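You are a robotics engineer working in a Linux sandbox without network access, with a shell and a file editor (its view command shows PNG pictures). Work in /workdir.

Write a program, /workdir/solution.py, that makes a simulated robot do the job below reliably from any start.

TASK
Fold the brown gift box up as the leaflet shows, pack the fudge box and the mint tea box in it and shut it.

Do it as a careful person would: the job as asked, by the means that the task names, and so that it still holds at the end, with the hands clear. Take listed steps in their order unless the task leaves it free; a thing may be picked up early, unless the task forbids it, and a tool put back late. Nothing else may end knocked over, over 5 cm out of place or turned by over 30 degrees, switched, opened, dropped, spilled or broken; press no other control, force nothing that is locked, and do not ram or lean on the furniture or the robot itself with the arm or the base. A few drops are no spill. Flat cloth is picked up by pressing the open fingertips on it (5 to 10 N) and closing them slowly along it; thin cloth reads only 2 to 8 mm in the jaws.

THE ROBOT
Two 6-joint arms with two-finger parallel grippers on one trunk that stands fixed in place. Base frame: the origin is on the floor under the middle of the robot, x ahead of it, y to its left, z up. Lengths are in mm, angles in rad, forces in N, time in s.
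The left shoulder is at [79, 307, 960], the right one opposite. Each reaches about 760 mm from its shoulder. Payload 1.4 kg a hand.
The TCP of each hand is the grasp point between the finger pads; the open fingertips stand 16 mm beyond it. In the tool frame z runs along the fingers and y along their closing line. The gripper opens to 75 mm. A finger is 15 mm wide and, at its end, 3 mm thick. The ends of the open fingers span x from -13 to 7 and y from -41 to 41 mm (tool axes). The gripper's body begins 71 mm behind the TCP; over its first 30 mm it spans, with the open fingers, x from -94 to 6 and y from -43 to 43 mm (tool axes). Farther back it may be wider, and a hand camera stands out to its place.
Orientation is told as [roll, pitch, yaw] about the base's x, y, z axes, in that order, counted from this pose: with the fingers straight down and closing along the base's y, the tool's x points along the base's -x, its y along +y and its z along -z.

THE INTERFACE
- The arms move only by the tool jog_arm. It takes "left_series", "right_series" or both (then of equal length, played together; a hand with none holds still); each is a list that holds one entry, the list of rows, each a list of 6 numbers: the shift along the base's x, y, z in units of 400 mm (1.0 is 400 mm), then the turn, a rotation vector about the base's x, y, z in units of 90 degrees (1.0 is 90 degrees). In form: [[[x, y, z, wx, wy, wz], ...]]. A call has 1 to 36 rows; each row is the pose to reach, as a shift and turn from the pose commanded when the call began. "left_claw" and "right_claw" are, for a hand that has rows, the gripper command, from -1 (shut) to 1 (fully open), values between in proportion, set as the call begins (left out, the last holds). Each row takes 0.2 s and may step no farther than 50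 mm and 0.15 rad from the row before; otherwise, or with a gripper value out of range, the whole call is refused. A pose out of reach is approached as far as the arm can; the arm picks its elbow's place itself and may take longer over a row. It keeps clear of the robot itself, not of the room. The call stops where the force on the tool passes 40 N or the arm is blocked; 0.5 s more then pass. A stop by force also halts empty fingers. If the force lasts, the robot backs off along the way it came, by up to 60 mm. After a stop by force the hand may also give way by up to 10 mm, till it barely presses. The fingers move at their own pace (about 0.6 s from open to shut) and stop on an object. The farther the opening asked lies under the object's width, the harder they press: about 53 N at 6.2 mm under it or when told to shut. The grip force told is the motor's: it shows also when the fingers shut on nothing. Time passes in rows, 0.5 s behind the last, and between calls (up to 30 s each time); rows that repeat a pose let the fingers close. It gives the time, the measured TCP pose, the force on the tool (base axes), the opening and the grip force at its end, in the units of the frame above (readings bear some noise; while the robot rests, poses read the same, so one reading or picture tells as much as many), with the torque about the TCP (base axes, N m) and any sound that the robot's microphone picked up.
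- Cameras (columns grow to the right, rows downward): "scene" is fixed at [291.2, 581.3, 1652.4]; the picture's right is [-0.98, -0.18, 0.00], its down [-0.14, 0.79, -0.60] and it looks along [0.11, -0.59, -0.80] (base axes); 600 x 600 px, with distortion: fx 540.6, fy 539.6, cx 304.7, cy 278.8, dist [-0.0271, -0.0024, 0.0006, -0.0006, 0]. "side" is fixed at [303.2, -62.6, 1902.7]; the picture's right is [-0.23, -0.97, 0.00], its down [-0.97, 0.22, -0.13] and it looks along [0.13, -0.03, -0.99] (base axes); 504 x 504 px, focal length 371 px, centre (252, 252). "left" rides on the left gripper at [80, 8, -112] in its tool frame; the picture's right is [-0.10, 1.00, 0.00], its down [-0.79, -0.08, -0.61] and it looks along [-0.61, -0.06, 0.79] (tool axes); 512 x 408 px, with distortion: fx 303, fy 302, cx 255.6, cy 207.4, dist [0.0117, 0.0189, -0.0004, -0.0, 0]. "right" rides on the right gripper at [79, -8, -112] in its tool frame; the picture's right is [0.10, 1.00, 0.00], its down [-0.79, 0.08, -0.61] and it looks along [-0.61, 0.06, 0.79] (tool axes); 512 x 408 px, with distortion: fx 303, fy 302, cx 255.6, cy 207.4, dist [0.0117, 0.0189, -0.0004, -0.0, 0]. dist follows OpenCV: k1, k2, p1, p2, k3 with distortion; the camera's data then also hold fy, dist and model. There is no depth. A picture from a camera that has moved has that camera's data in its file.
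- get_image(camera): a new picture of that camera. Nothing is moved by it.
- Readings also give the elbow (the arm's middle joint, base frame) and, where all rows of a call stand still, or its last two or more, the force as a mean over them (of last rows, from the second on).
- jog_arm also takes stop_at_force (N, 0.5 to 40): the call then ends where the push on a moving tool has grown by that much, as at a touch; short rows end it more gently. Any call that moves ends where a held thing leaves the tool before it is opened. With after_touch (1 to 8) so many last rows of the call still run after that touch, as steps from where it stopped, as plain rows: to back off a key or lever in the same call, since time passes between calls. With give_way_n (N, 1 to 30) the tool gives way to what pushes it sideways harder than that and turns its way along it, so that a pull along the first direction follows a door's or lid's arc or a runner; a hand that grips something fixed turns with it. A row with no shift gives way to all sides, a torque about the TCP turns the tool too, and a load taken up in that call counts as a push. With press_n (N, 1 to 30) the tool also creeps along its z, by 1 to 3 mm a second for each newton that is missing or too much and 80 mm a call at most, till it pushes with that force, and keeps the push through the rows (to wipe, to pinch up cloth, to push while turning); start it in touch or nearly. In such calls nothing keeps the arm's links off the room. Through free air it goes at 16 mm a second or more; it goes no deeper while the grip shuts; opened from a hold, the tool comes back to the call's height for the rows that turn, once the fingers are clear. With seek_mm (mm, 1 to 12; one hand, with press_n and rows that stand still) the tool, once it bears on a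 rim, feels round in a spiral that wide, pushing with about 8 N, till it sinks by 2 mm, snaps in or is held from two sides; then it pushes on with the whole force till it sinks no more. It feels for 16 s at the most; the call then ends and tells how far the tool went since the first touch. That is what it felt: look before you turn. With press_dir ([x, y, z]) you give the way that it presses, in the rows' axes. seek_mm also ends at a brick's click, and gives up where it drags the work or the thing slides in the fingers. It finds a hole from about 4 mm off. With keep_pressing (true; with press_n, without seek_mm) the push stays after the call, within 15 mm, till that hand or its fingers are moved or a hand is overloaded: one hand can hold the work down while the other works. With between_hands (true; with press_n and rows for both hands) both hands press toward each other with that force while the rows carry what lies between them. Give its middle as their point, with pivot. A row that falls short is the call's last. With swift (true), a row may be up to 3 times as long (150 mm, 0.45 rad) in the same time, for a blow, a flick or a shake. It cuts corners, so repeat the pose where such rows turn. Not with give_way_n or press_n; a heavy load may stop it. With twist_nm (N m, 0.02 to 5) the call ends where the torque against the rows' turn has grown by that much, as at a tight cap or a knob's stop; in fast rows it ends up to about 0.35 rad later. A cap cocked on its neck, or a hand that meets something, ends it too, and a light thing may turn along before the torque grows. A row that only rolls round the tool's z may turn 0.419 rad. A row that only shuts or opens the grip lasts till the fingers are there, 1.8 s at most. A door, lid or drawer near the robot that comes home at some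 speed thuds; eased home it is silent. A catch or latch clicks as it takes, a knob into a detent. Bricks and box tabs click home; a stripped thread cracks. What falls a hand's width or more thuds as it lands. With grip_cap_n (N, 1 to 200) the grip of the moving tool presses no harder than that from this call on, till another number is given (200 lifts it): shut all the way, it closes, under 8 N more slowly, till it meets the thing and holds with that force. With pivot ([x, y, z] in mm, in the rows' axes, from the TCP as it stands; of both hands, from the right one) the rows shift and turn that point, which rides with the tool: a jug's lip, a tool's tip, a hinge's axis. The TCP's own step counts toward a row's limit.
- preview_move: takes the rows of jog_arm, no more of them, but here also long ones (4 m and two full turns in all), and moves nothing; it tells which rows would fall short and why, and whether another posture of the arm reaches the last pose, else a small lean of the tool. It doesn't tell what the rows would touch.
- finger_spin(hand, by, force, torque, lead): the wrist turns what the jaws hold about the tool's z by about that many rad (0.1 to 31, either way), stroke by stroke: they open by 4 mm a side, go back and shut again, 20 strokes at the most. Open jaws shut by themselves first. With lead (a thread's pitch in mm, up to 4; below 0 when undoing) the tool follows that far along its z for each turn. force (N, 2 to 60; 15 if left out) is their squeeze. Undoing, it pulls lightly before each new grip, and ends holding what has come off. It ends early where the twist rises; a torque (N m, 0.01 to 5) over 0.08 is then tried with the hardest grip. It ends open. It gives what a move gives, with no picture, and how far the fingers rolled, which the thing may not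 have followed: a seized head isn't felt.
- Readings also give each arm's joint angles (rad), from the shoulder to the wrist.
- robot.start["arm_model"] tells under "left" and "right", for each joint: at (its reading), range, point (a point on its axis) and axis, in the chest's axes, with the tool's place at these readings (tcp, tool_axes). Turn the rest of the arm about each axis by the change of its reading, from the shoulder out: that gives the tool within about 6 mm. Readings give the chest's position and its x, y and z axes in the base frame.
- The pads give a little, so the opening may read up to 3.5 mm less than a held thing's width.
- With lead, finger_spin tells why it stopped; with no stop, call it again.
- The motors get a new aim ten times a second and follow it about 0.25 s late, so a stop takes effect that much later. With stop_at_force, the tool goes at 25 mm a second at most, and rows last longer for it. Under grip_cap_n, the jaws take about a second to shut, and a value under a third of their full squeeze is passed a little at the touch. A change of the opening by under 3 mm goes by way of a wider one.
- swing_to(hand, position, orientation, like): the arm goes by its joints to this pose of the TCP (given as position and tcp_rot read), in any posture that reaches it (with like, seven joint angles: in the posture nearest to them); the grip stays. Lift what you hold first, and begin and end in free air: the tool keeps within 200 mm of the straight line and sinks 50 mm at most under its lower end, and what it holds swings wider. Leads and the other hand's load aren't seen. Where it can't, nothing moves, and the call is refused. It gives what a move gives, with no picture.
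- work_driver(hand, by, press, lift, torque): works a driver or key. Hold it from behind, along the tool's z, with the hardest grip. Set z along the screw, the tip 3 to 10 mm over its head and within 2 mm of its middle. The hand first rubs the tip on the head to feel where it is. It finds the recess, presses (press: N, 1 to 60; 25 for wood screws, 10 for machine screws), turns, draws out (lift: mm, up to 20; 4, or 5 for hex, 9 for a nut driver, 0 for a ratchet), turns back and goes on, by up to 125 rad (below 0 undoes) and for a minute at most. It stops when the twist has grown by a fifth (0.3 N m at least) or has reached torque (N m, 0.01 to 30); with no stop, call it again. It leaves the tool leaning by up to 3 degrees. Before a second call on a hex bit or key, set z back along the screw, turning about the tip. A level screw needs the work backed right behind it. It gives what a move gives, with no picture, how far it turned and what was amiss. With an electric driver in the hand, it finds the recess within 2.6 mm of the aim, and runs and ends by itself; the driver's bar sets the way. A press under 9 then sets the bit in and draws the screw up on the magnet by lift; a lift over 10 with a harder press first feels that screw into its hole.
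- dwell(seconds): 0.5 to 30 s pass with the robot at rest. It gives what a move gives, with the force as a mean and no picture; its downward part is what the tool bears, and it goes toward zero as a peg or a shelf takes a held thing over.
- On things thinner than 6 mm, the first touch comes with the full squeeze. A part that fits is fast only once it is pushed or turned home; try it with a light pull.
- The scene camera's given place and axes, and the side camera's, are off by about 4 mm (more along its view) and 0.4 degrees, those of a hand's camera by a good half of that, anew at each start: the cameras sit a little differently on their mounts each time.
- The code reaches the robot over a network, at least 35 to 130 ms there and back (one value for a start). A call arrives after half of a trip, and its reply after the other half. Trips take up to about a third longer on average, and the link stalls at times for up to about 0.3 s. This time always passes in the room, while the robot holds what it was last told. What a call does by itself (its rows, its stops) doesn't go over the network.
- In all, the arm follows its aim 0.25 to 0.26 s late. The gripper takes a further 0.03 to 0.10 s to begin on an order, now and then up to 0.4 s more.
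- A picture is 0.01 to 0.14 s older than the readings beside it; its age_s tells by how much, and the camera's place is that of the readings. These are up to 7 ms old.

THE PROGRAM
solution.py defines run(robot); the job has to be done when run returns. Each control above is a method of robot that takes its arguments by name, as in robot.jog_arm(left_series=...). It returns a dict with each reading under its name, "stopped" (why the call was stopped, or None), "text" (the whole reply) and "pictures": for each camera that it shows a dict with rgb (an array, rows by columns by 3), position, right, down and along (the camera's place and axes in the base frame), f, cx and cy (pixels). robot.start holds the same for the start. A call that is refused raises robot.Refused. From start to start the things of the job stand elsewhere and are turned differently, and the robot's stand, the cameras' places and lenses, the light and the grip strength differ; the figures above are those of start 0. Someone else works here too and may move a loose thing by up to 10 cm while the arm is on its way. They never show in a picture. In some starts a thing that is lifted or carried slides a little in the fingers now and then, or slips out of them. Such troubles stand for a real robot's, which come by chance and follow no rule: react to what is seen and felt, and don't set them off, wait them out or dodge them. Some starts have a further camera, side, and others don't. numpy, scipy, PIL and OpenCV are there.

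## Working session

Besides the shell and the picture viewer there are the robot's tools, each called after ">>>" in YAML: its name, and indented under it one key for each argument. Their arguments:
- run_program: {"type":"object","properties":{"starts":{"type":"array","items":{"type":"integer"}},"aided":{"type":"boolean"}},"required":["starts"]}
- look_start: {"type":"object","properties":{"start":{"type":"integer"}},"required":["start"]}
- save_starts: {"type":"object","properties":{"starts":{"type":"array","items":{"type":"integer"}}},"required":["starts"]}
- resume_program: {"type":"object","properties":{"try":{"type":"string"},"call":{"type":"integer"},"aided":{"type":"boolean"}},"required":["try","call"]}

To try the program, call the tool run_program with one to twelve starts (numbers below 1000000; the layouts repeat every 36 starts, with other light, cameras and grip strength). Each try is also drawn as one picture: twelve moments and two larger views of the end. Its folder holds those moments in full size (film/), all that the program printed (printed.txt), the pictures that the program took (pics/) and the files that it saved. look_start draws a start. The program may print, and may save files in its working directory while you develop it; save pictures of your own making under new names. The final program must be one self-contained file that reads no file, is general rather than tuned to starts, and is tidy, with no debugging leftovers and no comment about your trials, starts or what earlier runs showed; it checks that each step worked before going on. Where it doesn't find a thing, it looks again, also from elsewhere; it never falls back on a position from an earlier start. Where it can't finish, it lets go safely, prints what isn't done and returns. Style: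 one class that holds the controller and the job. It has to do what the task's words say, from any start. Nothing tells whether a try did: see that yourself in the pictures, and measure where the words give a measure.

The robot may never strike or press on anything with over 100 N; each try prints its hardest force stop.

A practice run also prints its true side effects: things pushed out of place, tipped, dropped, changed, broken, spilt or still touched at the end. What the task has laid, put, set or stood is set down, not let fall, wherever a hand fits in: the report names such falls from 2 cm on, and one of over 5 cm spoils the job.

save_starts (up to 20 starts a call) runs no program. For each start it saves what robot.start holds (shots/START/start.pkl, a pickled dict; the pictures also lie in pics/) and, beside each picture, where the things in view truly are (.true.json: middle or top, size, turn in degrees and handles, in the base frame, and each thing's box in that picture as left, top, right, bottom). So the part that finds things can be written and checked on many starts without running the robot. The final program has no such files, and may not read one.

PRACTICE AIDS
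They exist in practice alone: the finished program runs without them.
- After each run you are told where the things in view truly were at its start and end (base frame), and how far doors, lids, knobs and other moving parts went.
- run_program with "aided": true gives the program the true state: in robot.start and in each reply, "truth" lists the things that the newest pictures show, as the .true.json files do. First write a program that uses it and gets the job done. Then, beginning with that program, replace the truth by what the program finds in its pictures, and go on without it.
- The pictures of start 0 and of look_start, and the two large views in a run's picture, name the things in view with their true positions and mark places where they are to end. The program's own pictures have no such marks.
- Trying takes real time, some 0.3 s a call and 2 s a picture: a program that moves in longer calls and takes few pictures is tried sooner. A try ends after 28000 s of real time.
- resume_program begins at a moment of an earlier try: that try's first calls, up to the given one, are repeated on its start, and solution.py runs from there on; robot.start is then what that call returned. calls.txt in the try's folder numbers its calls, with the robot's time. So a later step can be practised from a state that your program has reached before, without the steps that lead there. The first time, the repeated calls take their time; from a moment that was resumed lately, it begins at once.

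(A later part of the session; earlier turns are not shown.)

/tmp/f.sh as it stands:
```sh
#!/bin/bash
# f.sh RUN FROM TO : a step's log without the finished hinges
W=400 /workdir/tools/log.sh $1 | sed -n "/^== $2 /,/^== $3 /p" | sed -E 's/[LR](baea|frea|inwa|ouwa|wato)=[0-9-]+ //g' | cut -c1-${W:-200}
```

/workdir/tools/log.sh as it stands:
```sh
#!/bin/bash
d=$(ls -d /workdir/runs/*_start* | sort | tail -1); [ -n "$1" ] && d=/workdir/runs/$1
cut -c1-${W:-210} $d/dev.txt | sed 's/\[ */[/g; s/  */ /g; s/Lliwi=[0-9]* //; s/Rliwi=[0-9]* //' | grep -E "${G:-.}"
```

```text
truly, at the start (base frame, mm): brown gift box middle [394.0, -129.0, 741.0], turned -58.0 degrees; fudge box middle [284.0, 217.0, 750.0], turned 22.0 degrees; brown gift box inside top [397.0, -127.0, 743.0], turned -58.0 degrees; mint tea box middle [414.0, -465.0, 750.0], turned -43.0 degrees; brown gift box left wall top middle [302.0, 16.0, 741.0], turned to 0.0 degrees (shut 90.0, open 0.0); brown gift box left inner wall middle [283.0, 46.0, 741.0], turned to 0.0 degrees (shut 90.0, open 0.0); brown gift box left outer wall middle [321.0, -14.0, 741.0], turned to 0.0 degrees (shut 90.0, open 0.0); brown gift box left front ear middle [244.0, -71.0, 741.0], turned to -0.0 degrees (shut 90.0, open 0.0); brown gift box left back ear middle [405.0, 31.0, 741.0], turned to 0.0 degrees (shut 90.0, open 0.0); brown gift box front wall middle [312.0, -180.0, 741.0], turned to 0.0 degrees (shut 90.0, open 0.0); brown gift box back wall middle [475.0, -77.0, 741.0], turned to -0.0 degrees (shut 90.0, open 0.0); brown gift box left lid wing middle [494.0, 72.0, 741.0], turned to 0.0 degrees (shut 90.0, open 0.0); brown gift box lid middle [555.0, -27.0, 741.0], turned to -0.0 degrees (shut 90.0, open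 0.0); brown gift box right front ear middle [382.0, -289.0, 741.0], turned to -0.0 degrees (shut 90.0, open 0.0); brown gift box right outer wall middle [466.0, -244.0, 741.0], turned to 0.0 degrees (shut 90.0, open 0.0); brown gift box right back ear middle [543.0, -187.0, 741.0], turned to 0.0 degrees (shut 90.0, open 0.0)
truly, at the end (base frame, mm): brown gift box middle [414.0, -8.0, 741.0], turned -91.0 degrees; brown gift box right wall top middle [412.0, -108.0, 807.0], turned to 79.5 degrees (shut 90.0, open 0.0); brown gift box left wall top middle [415.0, 93.0, 807.0], turned to 86.5 degrees (shut 90.0, open 0.0); brown gift box right outer wall middle [412.0, -111.0, 774.0], turned to 89.7 degrees (shut 90.0, open 0.0); brown gift box left front ear middle [378.0, 93.0, 775.0], turned to 89.6 degrees (shut 90.0, open 0.0); brown gift box right front ear middle [375.0, -107.0, 775.0], turned to 89.6 degrees (shut 90.0, open 0.0); brown gift box left outer wall middle [416.0, 96.0, 774.0], turned to 89.6 degrees (shut 90.0, open 0.0); brown gift box right inner wall middle [412.0, -104.0, 776.0], turned to 99.8 degrees (shut 90.0, open 0.0); brown gift box left inner wall middle [415.0, 89.0, 775.0], turned to 92.8 degrees (shut 90.0, open 0.0); brown gift box left lid wing middle [415.0, 85.0, 780.0], turned to 89.1 degrees (shut 90.0, open 0.0); box leaflet middle [689.0, -457.0, 873.0], turned -100.0 degrees; brown gift box lid middle [414.0, -8.0, 804.0], turned to 90.9 degrees (shut 90.0, open 0.0); brown gift box front wall middle [348.0, -6.0, 774.0], turned to 86.3 degrees (shut 90.0, open 0.0); brown gift box tuck flap middle [352.0, -7.0, 773.0], turned to 88.6 degrees (shut 90.0, open 0.0); brown gift box back wall middle [477.0, -9.0, 774.0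], turned to 91.2 degrees (shut 90.0, open 0.0)
truly, parts that move: brown gift box left wall top turns from 90 (shut) to 0 (open) degrees: 0 at the start, 0 to 88.4 on the way, 86.5 at the end; brown gift box left inner wall turns from 90 (shut) to 0 (open) degrees: 0 at the start, 0 to 133.5 on the way, 92.8 at the end; brown gift box left outer wall turns from 90 (shut) to 0 (open) degrees: 0 at the start, -0.2 to 90.5 on the way, 89.6 at the end; brown gift box left front ear turns from 90 (shut) to 0 (open) degrees: -0 at the start, -21.7 to 161.6 on the way, 89.6 at the end; brown gift box left back ear turns from 90 (shut) to 0 (open) degrees: 0 at the start, -16.2 to 152.7 on the way, 89.5 at the end; brown gift box front wall turns from 90 (shut) to 0 (open) degrees: 0 at the start, 0 to 144.3 on the way, 86.3 at the end; brown gift box back wall turns from 90 (shut) to 0 (open) degrees: -0 at the start, -0.2 to 144.7 on the way, 91.2 at the end; brown gift box left lid wing turns from 90 (shut) to 0 (open) degrees: 0 at the start, 0 to 151.5 on the way, 89.1 at the end
DONE

start 71: the program ran to its end; ended at 834 s after 529 calls; force stops 1, the hardest at 40 N; side effects: none; picture: runs/084_start71/film.png
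truly, at the start (base frame, mm): brown gift box middle [441.0, 34.0, 741.0], turned -57.0 degrees; fudge box middle [534.0, 337.0, 750.0], turned -149.0 degrees; brown gift box inside top [444.0, 36.0, 743.0], turned -57.0 degrees; mint tea box middle [523.0, -332.0, 750.0], turned -122.0 degrees; brown gift box left inner wall middle [329.0, 208.0, 741.0], turned to 0.0 degrees (shut 90.0, open 0.0); brown gift box left wall top middle [348.0, 178.0, 741.0], turned to 0.0 degrees (shut 90.0, open 0.0); brown gift box left back ear middle [452.0, 193.0, 741.0], turned to 0.0 degrees (shut 90.0, open 0.0); brown gift box right front ear middle [430.0, -126.0, 741.0], turned to -0.0 degrees (shut 90.0, open 0.0); brown gift box left lid wing middle [540.0, 235.0, 741.0], turned to 0.0 degrees (shut 90.0, open 0.0); brown gift box left outer wall middle [367.0, 148.0, 741.0], turned to 0.0 degrees (shut 90.0, open 0.0)
truly, at the end (base frame, mm): brown gift box middle [406.0, -3.0, 741.0], turned -92.0 degrees; brown gift box right wall top middle [402.0, -103.0, 807.0], turned to 89.8 degrees (shut 90.0, open 0.0); brown gift box left wall top middle [410.0, 97.0, 806.0], turned to 91.4 degrees (shut 90.0, open 0.0); brown gift box right outer wall middle [402.0, -106.0, 774.0], turned to 89.6 degrees (shut 90.0, open 0.0); brown gift box left outer wall middle [410.0, 101.0, 774.0], turned to 89.6 degrees (shut 90.0, open 0.0); brown gift box right inner wall middle [403.0, -99.0, 775.0], turned to 89.5 degrees (shut 90.0, open 0.0); brown gift box right lid wing middle [403.0, -95.0, 780.0], turned to 89.1 degrees (shut 90.0, open 0.0); brown gift box left inner wall middle [409.0, 93.0, 774.0], turned to 87.9 degrees (shut 90.0, open 0.0); brown gift box left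 lid wing middle [409.0, 89.0, 780.0], turned to 89.1 degrees (shut 90.0, open 0.0); brown gift box lid middle [406.0, -3.0, 804.0], turned to 90.9 degrees (shut 90.0, open 0.0); brown gift box front wall middle [341.0, -1.0, 774.0], turned to 88.5 degrees (shut 90.0, open 0.0); brown gift box tuck flap middle [345.0, -1.0, 773.0], turned to 88.7 degrees (shut 90.0, open 0.0); brown gift box back wall middle [469.0, -5.0, 774.0], turned to 91.2 degrees (shut 90.0, open 0.0); box leaflet middle [803.0, -374.0, 873.0], turned -90.0 degrees
truly, parts that move: brown gift box left inner wall turns from 90 (shut) to 0 (open) degrees: 0 at the start, 0 to 132.2 on the way, 87.9 at the end; brown gift box left wall top turns from 90 (shut) to 0 (open) degrees: 0 at the start, -1 to 94.5 on the way, 91.4 at the end; brown gift box left back ear turns from 90 (shut) to 0 (open) degrees: 0 at the start, -15.7 to 142.5 on the way, 89.5 at the end; brown gift box right front ear turns from 90 (shut) to 0 (open) degrees: -0 at the start, -34.6 to 163.8 on the way, 89.6 at the end; brown gift box left lid wing turns from 90 (shut) to 0 (open) degrees: 0 at the start, -4.5 to 149.9 on the way, 89.1 at the end; brown gift box left outer wall turns from 90 (shut) to 0 (open) degrees: 0 at the start, -0.7 to 90.5 on the way, 89.6 at the end; brown gift box left front ear turns from 90 (shut) to 0 (open) degrees: -0 at the start, -34.6 to 164.6 on the way, 89.6 at the end; brown gift box right inner wall turns from 90 (shut) to 0 (open) degrees: 0 at the start, 0 to 131.9 on the way, 89.5 at the end
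DONE
```

```bash
cd /workdir && cat src/g_lid.py
```

```text
    # ------------------------------------------------------------------ the lid

    @staticmethod
    def flap_frame(lid, flap):
        """Where the tuck flap's hinge is and how the flap is turned; lid is the lid's tilt from upright."""
        return LID_HINGE + turn('y', -lid) @ vec(0, 0, 124.3), turn('y', -lid - flap)

    def flap_grip(self, hand, lid, flap, press=0.0, back=0.0, most=90):
        """The pose of a hand that grips the tuck flap and presses toward the lid's hinge; most limits its tilt."""
        hinge, rotation = self.flap_frame(lid, flap)
        axes = turn('y', -min(lid + flap, most)) @ tool(55, 0, -90)
        return self.at(hand, hinge + rotation @ vec(0, 35, 44) - back * axes[:, 2], axes, turn('y', -lid) @ DOWN * press)

    def beside_lid(self, hand):
        return self.at(hand, (20, 190, 240), tool(45, 20, -90))

    def steepest(self, hand, pose):
        """The largest tilt, less a margin, at which a hand reaches pose(tilt)."""
        return next((tilt - 2 for tilt in range(88, 30, -2) if self.posture(hand, *pose(tilt)[:2]) is not None), 30)

    def hold_lid(self, hand, press):
        """Grips the open lid by its tuck flap and presses the box down through it. Gives how far the hand can tilt."""
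        angles = self.angles['lid'] - 2, self.angles['tuck flap']
        most = self.steepest(hand, lambda tilt: self.flap_grip(hand, *angles, 0, 75, tilt + 4))
        self.move({hand: [self.beside_lid(hand), self.flap_grip(hand, *angles, 0, 75, most)]}, gaps={hand: OPEN})
        self.move({hand: self.flap_grip(hand, *angles, 0, 0, most)}, step=15)
        self.grip({hand: 0}, rows=4)
        self.check_card(hand)
        self.move({hand: self.flap_grip(hand, *angles, press, 0, most)})
        self.trace('lid held')
        return most

    def hold_side_wall(self, hand, force, lean):
        """Holds the box down with shut fingers on a side wall's front end."""
        def pose(height, out=0.0, press=0.0):
            axes = tool(lean, 12, -90)
            return self.at(hand, vec(-48, 100 + out, height) - axes @ vec(7, 0, -29), axes, press * DOWN)

        self.move({hand: [pose(104, 25), pose(101), pose(86)]}, gaps={hand: 0}, step=20)
        self.move({hand: [pose(68), pose(68, 0, force)]}, step=6, rest=1)
        self.trace('box held')

    def raise_lid(self, hand):
        """Bends a lid that leans forward far back, so that it comes to rest upright."""
        other, lid, flap = OTHER[hand], self.angles['lid'], self.angles['tuck flap']
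        self.move({other: self.at(other, (-70, 190, 130), tool(50, 12, -90))}, gaps={other: 0})
        self.hold_side_wall(other, 9, 64)
        most = self.hold_lid(hand, 2)
        self.move({hand: [self.flap_grip(hand, angle, flap, 3, 0, most) for angle in np.linspace(lid, -10 - lid, 5)]}, step=12)
        self.trace('lid raised')
        self.wait(3)
        self.move({hand: self.flap_grip(hand, 0, flap, most=most)}, step=12)
        self.angles['lid'] = 0
        self.let_go(hand, OPEN)
        self.trace('lid free')
        self.leave_wall(other)

    def leave_wall(self, hand):
        self.lift(hand, 15)
        self.draw_back(hand, 70)

    def fold_wing(self, hand):
        self.sweep(hand, vec(69, 92, 138), ((60, 60, 60), (25, 30, 35), (0, 0, 0)), 3.0, 147)
        self.angles[hand + ' lid wing'] = 88

    def bend_flap(self, hand):
        """Bends the tuck flap in the grip as far as the wrist goes, presses it on with the upper finger and stays there."""
        def pressing(flap, tilt, force, gap=36, lid=8):
            firm = np.clip((flap - rest) / (rest + 25), 0.2, 1)  # a crease that was bent before is softer
            hinge, rotation = self.flap_frame(firm * lid, flap)
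            point, axes = hinge + rotation @ vec(1.5, 35, 39), turn('y', -tilt) @ tool(55, 0, -90)
            push = firm * force * unit(LID_HINGE + (-3 * firm * lid, 35, 0) - point)
            return self.pad(hand, point - 7 * axes[:, 0], axes, 1, push, gap)

        rest = self.angles['tuck flap']
        most = self.steepest(hand, lambda tilt: pressing(104, tilt, 0))
        self.hold_lid(hand, 4)
        start = self.angles['lid'], rest
        self.angles.update({'lid': 0, 'tuck flap': 60})
        self.move({hand: [self.flap_grip(hand, *angles, 5) for angles in np.linspace(start, (-4, most + 10), 6)]}, step=12, rest=8)
        self.trace(f'flap softened {most}')
        self.move({hand: self.flap_grip(hand, 9, most - 4, 5)}, step=12, rest=1)
        self.trace('flap bent')
        self.check_card(hand)
        self.move({hand: pressing(most - 1, most + 3, 4.5, 10)}, gaps={hand: 10}, rest=1)
        self.trace('flap a')
        self.move({hand: pressing(90, most, 4.5)}, gaps={hand: 36}, step=8, rest=1)
        self.trace('flap b')
        for force in np.arange(4.5, 8.6, 0.5):
            self.move({hand: pressing(102, most, force)}, step=5, rest=1)
            self.trace(f'flap {force:.1f}')
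            if self.miss(hand)[2] < 2 * force - 4.5:
                break
        self.move({hand: pressing(104, most, 0.8 * force, lid=-1)}, step=6, rest=1)
        self.trace('upright')
        if abs(self.miss(hand)[2]) > 10:
            self.angles.update({'lid': 10, 'tuck flap': 45})
            raise RuntimeError('the tuck flap does not bend')

    def astride_lid(self, hand, lid, down=0.0, off=0.0, gap=43, bend=0.0):
        """The pose of a hand that has the lid and its folded flap between its jaws and pushes toward the lid's hinge."""
        hinge, rotation = self.flap_frame(lid, 115)
        point = hinge + rotation @ vec(1.5, 22, 43)
        axes = turn('y', np.interp(lid, (0, 30), (12, 21)) - lid) @ tool(np.interp(lid, (0, 50), (48, 40)) + off / 6, 0, -90)
        push = turn('y', -lid) @ vec(-bend, 0, -down)
        return self.pad(hand, point - 6 * axes[:, 0] - off * axes[:, 2], axes, -1, push, gap)

    def take_lid(self, hand):
        """Takes the lid and its folded flap over from the other hand, which then holds the box down by a side wall."""
        other = OTHER[hand]
        self.move({hand: [self.beside_lid(hand), self.astride_lid(hand, 0, off=60, gap=58)]}, gaps={hand: 64})
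        self.move({hand: self.astride_lid(hand, 0, off=6, gap=58)}, step=12)
        self.trace('astride')
        tip, axes, push = *self.true_pose(other, self.arms[other].aim)[:2], self.arms[other].push
        for down, share, gap in ((0, 0.9, 52), (0, 0.8, 43), (2.5, 0, 43)):
            self.move({hand: self.astride_lid(hand, 0, down, gap=gap), other: (tip, axes, share * push)}, gaps={hand: gap}, rest=1)
            self.trace('handed')
        self.move({other: [(tip - back * axes[:, 2], turn('y', ease) @ axes, np.zeros(3)) for back, ease in ((25, 6), (90, 30))]},
                  step=12)
        self.hold_side_wall(other, 6, 56)

    def lower_lid(self, hand):
        """Carries the lid down between the jaws till its flap is inside the front wall."""
        other, way = OTHER[hand], [self.beside_lid(hand), self.astride_lid(hand, 0, off=60), self.astride_lid(hand, 0)]
        bend = 2.4
        for lid, down in CLOSING:
            if lid > 35 and self.arms[other].push.any():
                self.leave_wall(other)
            self.move({hand: self.astride_lid(hand, lid, down, bend=bend)}, step=8, rest=1)
            way.append(self.astride_lid(hand, lid))
            squeeze = self.reading[hand + '_gripper_force']
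            self.trace(f'{lid:.0f} ({squeeze})')
            behind, _, outward = self.miss(hand) @ turn('z', self.box[2]) @ turn('y', -lid)
            bend = np.clip(bend + (behind - np.clip(behind, -11, -3)) / 8, 1, 2.4)
            if outward < -15 or self.astray(hand) > 30 or squeeze > 20:
                self.move({hand: way[::-1]}, step=12, gaps={hand: OPEN})
                self.angles['lid'] = 0.5 * (lid - 13)
                raise RuntimeError('the tuck flap slipped from the fingers')

    def press_shut(self, hand):
        """Takes the nearly shut lid over from the other hand and presses it home."""
        def on_lid(lid, force=0.0, off=0.0):
            fold = turn('y', -lid)
            return self.touch(hand, LID_HINGE + fold @ vec(1.5 + off, 55, 100), tool(46, -5, -90), -fold[:, 0], force * DOWN)

        other = OTHER[hand]
        self.move({hand: [self.at(hand, (-15, 170, 180), tool(46, -5, -90)), on_lid(62, off=25), on_lid(62)]}, gaps={hand: 0})
        self.move({hand: [on_lid(68, 1), on_lid(75, 3.5)]}, step=6, rest=1)
        self.trace('taken')
        self.draw_back(other, 40, step=10, gaps={other: 49})
        self.draw_back(other, 35, step=15, gaps={other: OPEN})
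        self.trace('let go')
        self.move({hand: [on_lid(82, 4.5), on_lid(90, 6), on_lid(91, 9)]}, step=5, rest=2)
        self.trace('shut')
        self.wait(6)
        self.move({hand: [on_lid(90), on_lid(90, off=50)]}, step=8, rest=1)
        self.angles.update({'lid': 90, 'tuck flap': 90})
```

```bash
cd /workdir && cat src/h_job.py
```

```text
    # ------------------------------------------------------------------ the steps of the job

    def survey(self, *hinges):
        """Parks both hands and finds the box again, wherever it has got to. Gives the pictures."""
        self.park()
        self.renew_command()
        box, angles = self.box, dict(self.angles)
        for place, wide in ((None, False), (None, True), (SURVEY[0], True), (SURVEY[1], True)):
            if place:
                self.hover(place)
            self.box, self.angles, views = box, dict(angles), self.look_at_table()
            if self.measure(*hinges, views=views, wide=wide) > 0.25:
                return views
        self.box, self.angles = box, angles
        raise RuntimeError('the gift box is not to be seen')

    def confirm(self, undone, least=-0.45):
        """Checks that these hinges are folded, and no longer at the angles named."""
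        views = self.survey()
        failed = {name: angle for name, angle in undone.items() if self.shows(views, name, angle) < least}
        if failed:
            self.angles.update(failed)
            raise RuntimeError(f'not folded: {", ".join(failed)}')

    def measure_lid(self):
        """Measures the angles of the lid and of its tuck flap from above both sides."""
        self.survey('lid')
        self.hover((self.box[0] + 50, 130, 360, 45, 30, -90), self.box[1])
        self.measure('lid', 'tuck flap')
        self.hover(PARK, self.box[1])

    def place_box(self, hand, place):
        """Finds the box, and slides it by its front wall if it stands far from this place."""
        self.survey()
        if (np.abs(self.box - place) > (14, 20, 6)).any():
            self.hold_front_wall(hand, place)
            self.let_go(hand)
            self.survey()

    def plan_slide(self):
        """The poses by which the blank gets past the leaflet to where both hands reach its front and back walls."""
        def clash(box):
            return (self.footprint(self.panels(box), 0) & leaflet).sum()

        def cost(way):
            return sum(np.linalg.norm(b - a) + sum(map(clash, np.linspace(a, b, 7)[1:]))
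                       for a, b in zip([self.box] + way, way))

        leaflet = self.footprint(self.leaflet_faces()[:1], 15)
        goal = min(FIRST_PLACES, key=clash)
        ways = [[goal]]
        if abs(goal[2] - self.box[2]) > 50:
            ways += [[vec(x, y, self.box[2]), vec(x, y, goal[2]), goal] for x in (290, 320) for y in range(20, 201, 45)]
        way = min(ways, key=cost)
        return [pose for a, b in zip([self.box] + way, way) for pose in np.linspace(a, b, int(abs(b[2] - a[2]) / 45) + 2)[1:]]

    def free_spot(self, hand, name, area):
        """The place nearest to a small box that is outside this area, on the table and easy to reach."""
        def cost(spot):
            outline = self.footprint([self.item_corners(name, spot)[[0, 2, 6, 4]]], 12)
            room = min(15, *(self.room(hand, self.grasp_pose(hand, spot, 30, back)) for back in (0, 70)))
            return 5 * (outline & area).sum() - 20 * room + np.linalg.norm(spot[:2] - self.items[name][:2]) / 5

        area = area | ~self.footprint([self.rectangle(*self.table)], 0)
        return min((vec(x, SIDE[hand] * y, 0) for x in (380, 420, 460, 500) for y in range(305, 506, 20)), key=cost)

    def make_room(self, way, views):
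        """Lays the small boxes aside if the blank or the hands will pass where they lie."""
        poses = [pose for a, b in zip([self.box] + way, way) for pose in np.linspace(a, b, 5)]
        area = self.footprint([self.rectangle(*low) for low in LOW_WAYS]
                              + [panel for pose in poses for panel in self.panels(pose)], 12)
        for hand, name in zip(HANDS, ITEMS):
            for _ in range(4):
                self.find_item(name, views)
                if not (self.footprint([self.item_corners(name, self.items[name])[[0, 2, 6, 4]]], 0) & area).any():
                    break
                spot = self.free_spot(hand, name, area)
                if np.linalg.norm(spot[:2] - self.items[name][:2]) < 15:
                    break
                self.store(hand, name, spot)
                views = self.survey()

    def lay_blank(self):
        for _ in range(4):
            views = self.survey()
            way = self.plan_slide()
            self.make_room(way, views)
            miss = self.box - way[-1]
            too_near = miss[0] + 1.8 * miss[2] < -15  # the right hand must fit between the trunk and the front wall
            if (np.abs(miss) < (12, 20, 5)).all() and not too_near:
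                return
            self.drag(way[0])
            for pose in way[1:]:
                self.survey()
                self.drag(pose)
        raise RuntimeError('the blank did not get to its place')

    def stand_front_wall(self):
        self.angles['floor'] = 0
        self.lay_blank()
        if self.angles['front wall'] < 15:
            self.move({'left': self.at('left', (-95, -65, 80), tool(18, 0, -90))})
            self.pinch_up('left', (-64, -65), (-128.7, -65), tool(18, 0, -90))
            self.angles['front wall'] = 20
        if self.angles['back wall'] < 10:
            self.pinch_up('left', (64, 121), (125, 121), tool(0, 0, -90))
            self.angles['back wall'] = 15
        self.fold_front_wall()
        self.confirm({'front wall': 10})

    def stand_back_wall(self):
        self.angles['floor'] = ROCKED
        self.survey()
        self.fold_back_wall()
        self.confirm({'back wall': 30})

    def start_side(self, hand):
        """Bends an inner wall up a little, so that a finger gets under it later."""
        self.place_box(OTHER[hand], SIDES_PLACE + (3, 0, 0))
        self.move({hand: self.at(hand, (0, 205, 90), tool(0, 25, 0))})
        self.pinch_up(hand, (0, 175), (0, 238), tool(0, 25, 0), 48)
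        self.angles[hand + ' inner wall'] = 20

    def fold_ears(self, hand):
        self.survey()
        self.hold_front_wall(OTHER[hand], SIDES_PLACE)
        for wall in ('back', 'front'):
            if self.angles[f'{hand} {wall} ear'] < 45:
                self.fold_ear(hand, wall)
        self.angles['back wall'] = 70
        self.let_go(OTHER[hand])
        self.confirm({f'{hand} {wall} ear': 0 for wall in ('back', 'front')})

    def stand_side(self, hand):
        self.survey()
        self.hold_front_wall(OTHER[hand], SIDES_PLACE)
        self.clicks = 0
        self.raise_side(hand)
        self.let_go(OTHER[hand])
        self.confirm({hand + ' outer wall': 10})

    def lock_side(self, hand):
        """Rolls a side wall over its ears and clicks it home. For the first side the back wall is held upright."""
        other = OTHER[hand]
        if self.angles[other + ' inner wall'] < 90:
            self.place_box(other, SIDES_PLACE)
            self.hold_back_ear(other)
        else:
            self.survey()
            self.hold_front_wall(other, SIDES_PLACE + (5, 0, 0))
        self.roll_side(hand)
        self.let_go(other, 35)
        self.park(other)
        self.press_home(hand)

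    def pack_item(self, hand, name):
        for _ in range(4):
            self.find_item(name, self.survey())
            grasp = self.choose_grasp(hand, self.items[name], (30,))
            if grasp:
                break
            self.store(hand, name, self.free_spot(hand, name, self.footprint(self.panels(), 120)))
        else:
            raise RuntimeError(f'the {name} cannot be gripped')
        self.pack(hand, name, *grasp)
        corners = self.look_inside(hand, name)
        if corners is None or corners[:, 0].min() < -58:
            raise RuntimeError(f'the {name} does not lie in its place')

    def turn_wing(self, hand):
        self.place_box(OTHER[hand], LID_PLACE)
        self.hold_lid(OTHER[hand], 11)
        self.fold_wing(hand)
        self.park(hand)
        self.let_go(OTHER[hand])
        self.confirm({hand + ' lid wing': 0})

    def shut_lid(self):
        for _ in range(3 if self.angles['tuck flap'] else 0):
            self.measure_lid()
            if self.angles['lid'] < 7:
                break
            self.raise_lid('right')
        self.place_box('left', LID_PLACE)
        self.bend_flap('right')
        self.take_lid('left')
        self.lower_lid('left')
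        self.press_shut('right')
        self.park()
        self.wait(5)
        self.confirm({'lid': 52}, 0.4)

    # ------------------------------------------------------------------ the job

    def steps(self):
        return [
            ('find the gift box', self.calibrate),
            ('lay the blank in reach', self.lay_blank),
            ('fold up the front wall', self.stand_front_wall),
            ('fold up the back wall', self.stand_back_wall),
            *((f'lift the {hand} side', self.start_side, hand) for hand in HANDS),
            *((f'fold in the {hand} ears', self.fold_ears, hand) for hand in HANDS),
            ('fold up the right side', self.stand_side, 'right'),
            ('lock the right side', self.lock_side, 'right'),
            ('fold up the left side', self.stand_side, 'left'),
            ('lock the left side', self.lock_side, 'left'),
            *((f'pack the {name}', self.pack_item, hand, name) for hand, name in zip(HANDS, ITEMS)),
            *((f'fold in the {hand} lid wing', self.turn_wing, hand) for hand in HANDS),
            ('tuck the flap in and shut the lid', self.shut_lid),
        ]

    def withdraw(self):
        """Lets go with both hands and parks them, whatever they were doing."""
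        load, self.load = self.load, None
        if load:
            with suppress(*self.troubles):
                self.put_back(*load)
        for hand in sorted(HANDS, key=lambda hand: -self.arms[hand].push[2]):
            self.arms[hand].bears = np.zeros(3)
            if self.place_of(hand)[1] < 290 or self.place_of(hand)[2] < 150:
                with suppress(*self.troubles):
                    self.let_go(hand, min(self.gap(hand) + 35, OPEN))
                with suppress(*self.troubles):
                    self.park(hand)
        with suppress(*self.troubles):
            self.hover(PARK, self.box[1])
        with suppress(*self.troubles):
            self.renew_command()

    def attempt(self, what, step, *arguments):
        """Tries a step up to five times. Gives whether it worked."""
        for _ in range(5):
            try:
                step(*arguments)
                return True
            except self.troubles as trouble:
                print(f'Trouble in the step "{what}": {trouble}.')
                self.withdraw()
        return False

    def run(self):
        steps = self.steps()
        while steps and self.attempt(*steps[0]):
            steps.pop(0)
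        print('Not done: ' + ', '.join(step[0] for step in steps) + '.' if steps else 'The gift box is packed and shut.')
```

```bash
cd /workdir && W=170 /tmp/f.sh 084_start69 14 end | head -80
```

```text
== 14 call 456 t=703 bawa=86 frwa=90 box[424, 7, 741]-2/0
 fold in the left lid wing f[432, 47, 753]179/0 m[435, -36, 753]179/0
#461 EST 0.46 [428.7 -0.7 -1. ] d[-3.5 -4.6 1.4] | bawa=86 frwa=90 box[424, 7, 741]-2/0
#465 held L[-19 349 188] e[1 0 -2] a0 F[0 0 0] g74.9 R[-63 45 34] e[2 0 -1] a0 F[1 -1 8] g2.2 | bawa=86 frwa=90 box[401, 5, 742]-1/0
#473 EST 0.65 [405.1 -3.5 -1.1] d[5.1 -3.5 -1.1] | bawa=86 frwa=90 box[401, 5, 741]-1/0
#477 lid held L[-32 348 192] e[0 0 2] a0 F[0 1 0] g74.9 R[70 35 234] e[-2 0 -1] a1 F[0 1 9] g2.1 | bawa=86 frwa=90 li=2 box[400, 6, 741]-2/0
#479 half L[30 109 134] e[-3 1 -4] a1 F[3 3 -1] g0.0 | bawa=86 frwa=90 li=2 box[400, 5, 741]-1/0
#480 far L[41 57 134] e[3 4 0] a1 F[-2 3 1] g0.0 | bawa=86 frwa=90 li=2 box[400, 5, 741]-1/0
#482 left L[40 166 160] e[5 0 0] a1 F[1 -1 -2] g0.0 | bawa=86 frwa=90 li=2 box[400, 5, 741]-1/0
#491 EST 0.69 [403.8 -3.2 -1.6] d[-1.2 0.3 -0.5] | bawa=86 frwa=90 box[399, 5, 741]-1/0
#491 SHOWS left lid wing 0.13 true 90.8
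== 15 call 491 t=758 bawa=86 frwa=90 box[399, 5, 741]-1/0
 fold in the right lid wing f[407, 46, 753]180/0 m[411, -37, 753]179/0
#496 EST 0.72 [403.5 -2.9 -1.6] d[-0.3 0.4 -0. ] | bawa=86 frwa=90 box[399, 5, 741]-1/0
#500 lid held L[72 33 230] e[0 -2 -5] a1 F[0 -1 8] g2.3 R[-14 346 189] e[-1 0 -1] a0 F[-1 -1 0] g45.5 | bawa=86 frwa=90 box[399, 6, 741]-1/0
#502 half R[32 111 136] e[0 3 -2] a0 F[2 2 -1] g0.0 | bawa=86 frwa=90 box[397, 7, 742]-3/0
#503 far R[42 58 133] e[5 5 -1] a2 F[-3 3 1] g0.0 | bawa=86 frwa=90 box[397, 7, 742]-3/0
#505 left R[40 167 161] e[5 1 1] a1 F[0 -1 -2] g0.0 | bawa=86 frwa=90 box[397, 7, 742]-3/0
#508 FAIL let_go<turn_wing L[72 36 229] e[0 1 -6] a1 F[-1 0 -1] g45.6 R[-14 346 191] e[0 0 1] a0 F[3 1 0] g0.0 | bawa=86 frwa=90 box[397, 7, 741]-2/0
Trouble in the step "fold in the right lid wing": the left arm cannot reach [480. 96. 1020.].
#517 EST 0.69 [400.9 -1.6 -2.4] d[-2.6 1.3 -0.8] | bawa=86 frwa=90 box[397, 7, 741]-2/0
#517 FAIL hold_lid<turn_wing L[-35 344 191] e[0 1 1] a0 F[0 1 2] g75.0 R[-6 347 189] e[0 0 -1] a0 F[0 0 0] g75.0 | bawa=86 frwa=90 box[397, 7, 741]-2/0
Trouble in the step "fold in the right lid wing": the left arm cannot reach [479. 92. 1017.].
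#523 EST 0.72 [400.9 -1. -2.4] d[0. 0.6 0. ] | bawa=86 frwa=90 box[397, 7, 741]-2/0
#523 FAIL hold_lid<turn_wing L[-36 343 190] e[0 0 0] a0 F[0 -1 0] g75.0 R[-7 347 189] e[0 1 -1] a0 F[1 0 0] g75.0 | bawa=86 frwa=90 box[397, 7, 741]-2/0
Trouble in the step "fold in the right lid wing": the left arm cannot reach [479. 92. 1017.].
#529 EST 0.72 [400.9 -0.2 -2.3] d[-0.1 0.8 0.1] | bawa=86 frwa=90 box[397, 7, 741]-2/0
#529 FAIL hold_lid<turn_wing L[-35 343 191] e[0 0 1] a0 F[0 1 0] g75.0 R[-7 347 189] e[0 1 -1] a0 F[-1 2 0] g75.0 | bawa=86 frwa=90 box[397, 7, 741]-2/0
n.py", line 1800, in run
 try: experiment(g)
 ~~~~~~~~~~^^^
 File "solution.py", line 1808, in experiment
 g.run_from(0)
 ~~~~~~~~~~^^^
 File "solution.py", line 1787, in run_from
 if not s.attempt(*st): return SUMMARY.append('GAVE UP')
 ~~~~~~~~~^^^^^
 File "solution.py", line 1783, in attempt
 return GiftBoxPacker.attempt(s, what, logged, *a)
 ~~~~~~~~~~~~~~~~~~~~~^^^^^^^^^^^^^^^^^^^^^
 File "solution.py", line 1714, in attempt
 step(*arguments)
 ~~~~^^^^^^^^^^^^
 File "solution.py", line 1780, in logged
 if s.fails >= MAX_FAILS: raise SystemError('enough')
 ^^^^^^^^^^^^^^^^^^^^^^^^^^^
SystemError: enough
#529 died L[-35 343 191] e[0 0 1] a0 F[0 1 0] g75.0 R[-7 347 189] e[0 1 -1] a0 F[-1 2 0] g75.0 | bawa=86 frwa=90 box[397, 7, 741]-2/0
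```

```bash
cd /workdir && cat src/b_arm.py
```

```text
    # ------------------------------------------------------------------ the arms

    def motors(self, hand):
        return np.array(self.reading[hand + '_joint angles'])[JOINTS]

    def joints(self, hand):
        return self.motors(hand) - self.arms[hand].lag

    def gap(self, hand):
        return self.reading[hand + '_finger_gap']

    def forget_command(self, hand, stopped=True):
        """Goes on from where the hand stands. At the start and after a stop the robot's command lies there too."""
        arm = self.arms[hand]
        if stopped:
            axes = Rotation.from_euler('xyz', self.reading[hand + '_tcp_rot']).as_matrix() @ tool()
            arm.sent = np.array(self.reading[hand + '_position']), axes
        arm.aim, arm.heading, arm.side, arm.push = self.joints(hand), np.zeros(6), np.zeros(6), np.zeros(3)

    def chain(self, hand, q):
        """The fingertip, the tool's axes and the joints' axes and points, as the readings have them."""
        arm = self.arms[hand]
        rotation, shift, axis, point = np.eye(3), np.zeros(3), [], []
        for own_axis, own_point, step in zip(arm.axis, arm.point, expm(arm.axis * (q - arm.zero)[:, None])):
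            axis.append(rotation @ own_axis)
            point.append(rotation @ own_point + shift)
            shift = shift + rotation @ (own_point - step @ own_point)
            rotation = rotation @ step
        return rotation @ arm.tip + shift, rotation @ arm.axes, np.array(axis), np.array(point)

    def error_model(self, hand, q):
        """Also the Jacobian, and how each hidden error shifts and turns the fingertip."""
        tip, axes, axis, point = self.chain(hand, q)
        jacobian = np.r_[np.cross(axis, tip - point).T, axis.T]
        load = np.cross(axis, tip + axes @ vec(-44, 0, -126) - point)[:, 2] / 300
        none, degree = np.zeros((3, 3)), np.radians(1)
        effect = np.c_[degree * jacobian, degree * jacobian * load, np.r_[none, degree * axes], np.r_[axes, none],
                       np.r_[np.eye(3), none]]
        return tip, axes, jacobian, effect

    def true_pose(self, hand, q=None):
        tip, axes, jacobian, effect = self.error_model(hand, self.joints(hand) if q is None else q)
        error = effect @ self.arms[hand].errors
        return tip + error[:3], expm(error[3:]) @ axes, jacobian

    def solve(self, hand, tip, axes, q):
        """Joint angles near q that bring the true fingertip to this pose, or None."""
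        scale = vec(300, 300, 300, 1, 1, 1)
        for _ in range(60):
            now, now_axes, jacobian = self.true_pose(hand, q)
            miss = np.r_[tip - now, logm(axes @ now_axes.T)] / scale
            if np.abs(miss).max() < 4e-4:
                limits = self.arms[hand].limits
                return q if min((q - limits[:, 0]).min(), (limits[:, 1] - q).min()) > 0.025 else None
            jacobian = jacobian / scale[:, None]
            step = jacobian.T @ np.linalg.solve(jacobian @ jacobian.T + 1e-4 * np.eye(6), miss)
            q = q + step * min(1, 0.4 / np.abs(step).max())
        return None

    def posture(self, hand, tip, axes):
        """Joint angles for a pose, with the elbow up, whatever the arm's present ones are."""
        arm = self.arms[hand]
        wrist = tip + axes @ vec(-44, 0, -182) - arm.point[0]
        bearing = np.arctan2(wrist[1], wrist[0]) * np.sign(arm.axis[0, 2])
        for roll in (0, -1.3, 1.3):
            q = self.solve(hand, tip, axes, vec(bearing, 0.6, 1.6, 0.6, 1.57, roll))
            if q is not None:
                return q
        return None

    def move(self, ways, step=30.0, gaps=None, rest=0, **options):
        """Takes each hand along its way: poses of (fingertip, axes, push that it exerts there).

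        A hand that holds the box down meanwhile leans against the other hand's sideways push.
        """
        ways = {hand: way if isinstance(way, list) else [way] for hand, way in ways.items()}
        last = {hand: self.true_pose(hand, self.arms[hand].aim)[:2] + (self.arms[hand].push,) for hand in ways}
        paths = {hand: [] for hand in ways}
        for i in range(max(map(len, ways.values()))):
            goal = {hand: way[min(i, len(way) - 1)] for hand, way in ways.items()}
            change = {hand: (goal[hand][0] - tip, logm(goal[hand][1] @ axes.T), goal[hand][2] - push)
                      for hand, (tip, axes, push) in last.items()}
            count = max(int(np.linalg.norm(part) / size + 0.95) for parts in change.values()
                        for part, size in zip(parts, (step, min(0.12, step / 100), 4))) or 1
            for hand, (tip, axes, push) in last.items():
                shift, spin, more = change[hand]
                for share in np.arange(1, count + 1) / count:
                    q = self.solve(hand, tip + share * shift, expm(share * spin) @ axes,
                                   paths[hand][-1][0] if paths[hand] else self.arms[hand].aim)
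                    if q is None:
                        raise RuntimeError(f'the {hand} arm cannot reach {(tip + share * shift).round()}')
                    paths[hand].append((q, push + share * more))
            last = goal
        for hand in list(paths):
            holder = self.arms[OTHER[hand]]
            if OTHER[hand] not in paths and holder.push[2] < -10:
                paths[OTHER[hand]] = [(holder.aim, np.r_[-0.7 * push[:2], holder.push[2]]) for _, push in paths[hand]]
        self.play({hand: path + path[-1:] * rest for hand, path in paths.items()}, gaps, **options)

    def swing(self, goals, gaps=None):
        """Takes each hand to its pose through free air, by its joints."""
        ends = {hand: self.posture(hand, *goal[:2]) for hand, goal in goals.items()}
        for hand, q in ends.items():
            if q is None:
                raise RuntimeError(f'the {hand} arm cannot reach {goals[hand][0].round()}')
        count = int(max(np.abs(q - self.arms[hand].aim).max() for hand, q in ends.items()) / 0.1) + 2
        shares = (1 - np.cos(np.linspace(0, np.pi, count + 1)[1:])) / 2
        self.play({hand: [(self.arms[hand].aim + share * (q - self.arms[hand].aim), np.zeros(3)) for share in shares]
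                   for hand, q in ends.items()}, gaps)

    def grip(self, gaps, rows=3, **options):
        self.play({hand: [(self.arms[hand].aim, self.arms[hand].push)] * rows for hand in gaps}, gaps, **options)

    def wait(self, seconds):
        self.reading = self.robot.dwell(seconds=seconds)

    def renew_command(self):
        """After a stop the commanded poses are unsure: commands both hands, in free air, to where they are."""
        for hand in HANDS if self.unsure else ():
            self.forget_command(hand)
            self.reading = self.robot.swing_to(
                hand=hand, position=list(self.reading[hand + '_position']),
                orientation=list(self.reading[hand + '_tcp_rot']), like=list(self.reading[hand + '_joint angles']))
        self.unsure = False

    def play(self, paths, gaps=None, slips=False, tries=4, **options):
        """Plays joint paths, aiming beyond them by what the joints' friction and the push take away.

        A jolt, or card that slips between the fingers, ends a call; the rest of the paths is then played anew.
        """
        count = len(next(iter(paths.values())))
        poses = {hand: [self.arms[hand].sent] * (count + 1) for hand in HANDS}
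        for hand, path in paths.items():
            arm, anchor = self.arms[hand], self.joints(hand)
            for i, (q, push) in enumerate(path):
                moves = np.abs(q - anchor) > np.radians(0.12)
                arm.heading = np.where(moves, np.sign(q - anchor), arm.heading / 2)
                anchor, arm.side = np.where(moves, q, anchor), np.where(moves, arm.heading, arm.side)
                _, axes, jacobian = self.true_pose(hand, q)
                give = np.r_[push, np.cross(axes @ arm.bears, push)] @ jacobian / STIFFNESS
                arm.lag = arm.side * PLAY + FLEX * give
                tip, axes = self.chain(hand, q + arm.lag + arm.heading * FRICTION + give)[:2]
                poses[hand][i + 1] = tip - FINGERTIP * axes[:, 2], axes
                arm.aim, arm.push = q, push
        rows, sources = {hand: [] for hand in HANDS}, []
        for i in range(count):
            change = {hand: (way[i + 1][0] - way[i][0], logm(way[i + 1][1] @ way[i][1].T))
                      for hand, way in poses.items()}
            parts = 1 + int(max(max(np.linalg.norm(shift) / 48, np.linalg.norm(spin) / 0.145)
                                for shift, spin in change.values()))
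            sources += [i] * parts
            for hand, (shift, spin) in change.items():
                rows[hand] += [(poses[hand][i][0] + share * shift, expm(share * spin) @ poses[hand][i][1])
                               for share in np.arange(1, parts + 1) / parts]
        for hand, gap in (gaps or {}).items():
            options[hand + '_claw'] = float(np.clip(2 * gap / OPEN - 1, -1, 1))
        for first in range(0, len(sources), 36):
            series = {}
            for hand, arm in self.arms.items():
                batch = rows[hand][first:first + 36]
                series[hand + '_series'] = [[np.r_[(place - arm.sent[0]) / 400,
                                                   logm(axes @ arm.sent[1].T) / (np.pi / 2)].tolist()
                                             for place, axes in batch]]
                arm.sent = batch[-1]
            self.reading = self.robot.jog_arm(**series, **options)
            self.clicks += self.reading['text'].count('click')
            reason = self.reading['stopped'] or ('out of reach' if 'out of reach' in self.reading['text'] else None)
            if not reason:
                continue
            whole = {hand: paths.get(hand, [(arm.aim, arm.push)] * count) for hand, arm in self.arms.items()}
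            for hand in HANDS:
                self.forget_command(hand, bool(self.reading['stopped']))
            self.unsure = True
            if slips and 'left the tool' in reason:
                return
            row = re.search(r'row (\d+).*(left the tool|force on the tool|blocked)', reason)
            done = sources[min(first + int(row[1]), len(sources) - 1)] if row else 0
            astray = {i: max(np.linalg.norm(self.true_pose(hand)[0] - self.true_pose(hand, path[i][0])[0])
                             for hand, path in whole.items()) for i in range(done, max(done - 4, -1), -1)}
            done = next((i for i in astray if astray[i] < 30), None)
            slipped = 'left the tool' in reason
            tries -= not (slipped and (done or 0) > 1)
            if not row or done is None or not tries or (slipped and self.load):
                raise RuntimeError(f'the arms stopped: {reason}')
            ease = 0.75 if row[2] == 'blocked' else 1.0
            return self.play({hand: [(q, ease * push) for q, push in path[done:]] for hand, path in whole.items()},
                             slips=slips, tries=tries, **options)

    def at(self, hand, tip, axes, push=(0, 0, 0), box=None):
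        """A pose that is told in the box's frame for the left hand; the right hand's is its mirror image."""
        x, y, yaw = self.box if box is None else box
        mirror = np.diag([1.0, SIDE[hand], 1.0])
        frame = turn('z', yaw) @ mirror
        return vec(x, y, TABLE + self.arms[hand].rise) + frame @ tip, frame @ axes @ mirror, frame @ push

    def place_of(self, hand):
        """Where the fingertip is in the box's frame, told as for the left hand."""
        origin, _, _ = self.at(hand, (0, 0, 0), np.eye(3))
        return turn('z', -self.box[2]) @ (self.true_pose(hand)[0] - origin) * vec(1, SIDE[hand], 1)
```

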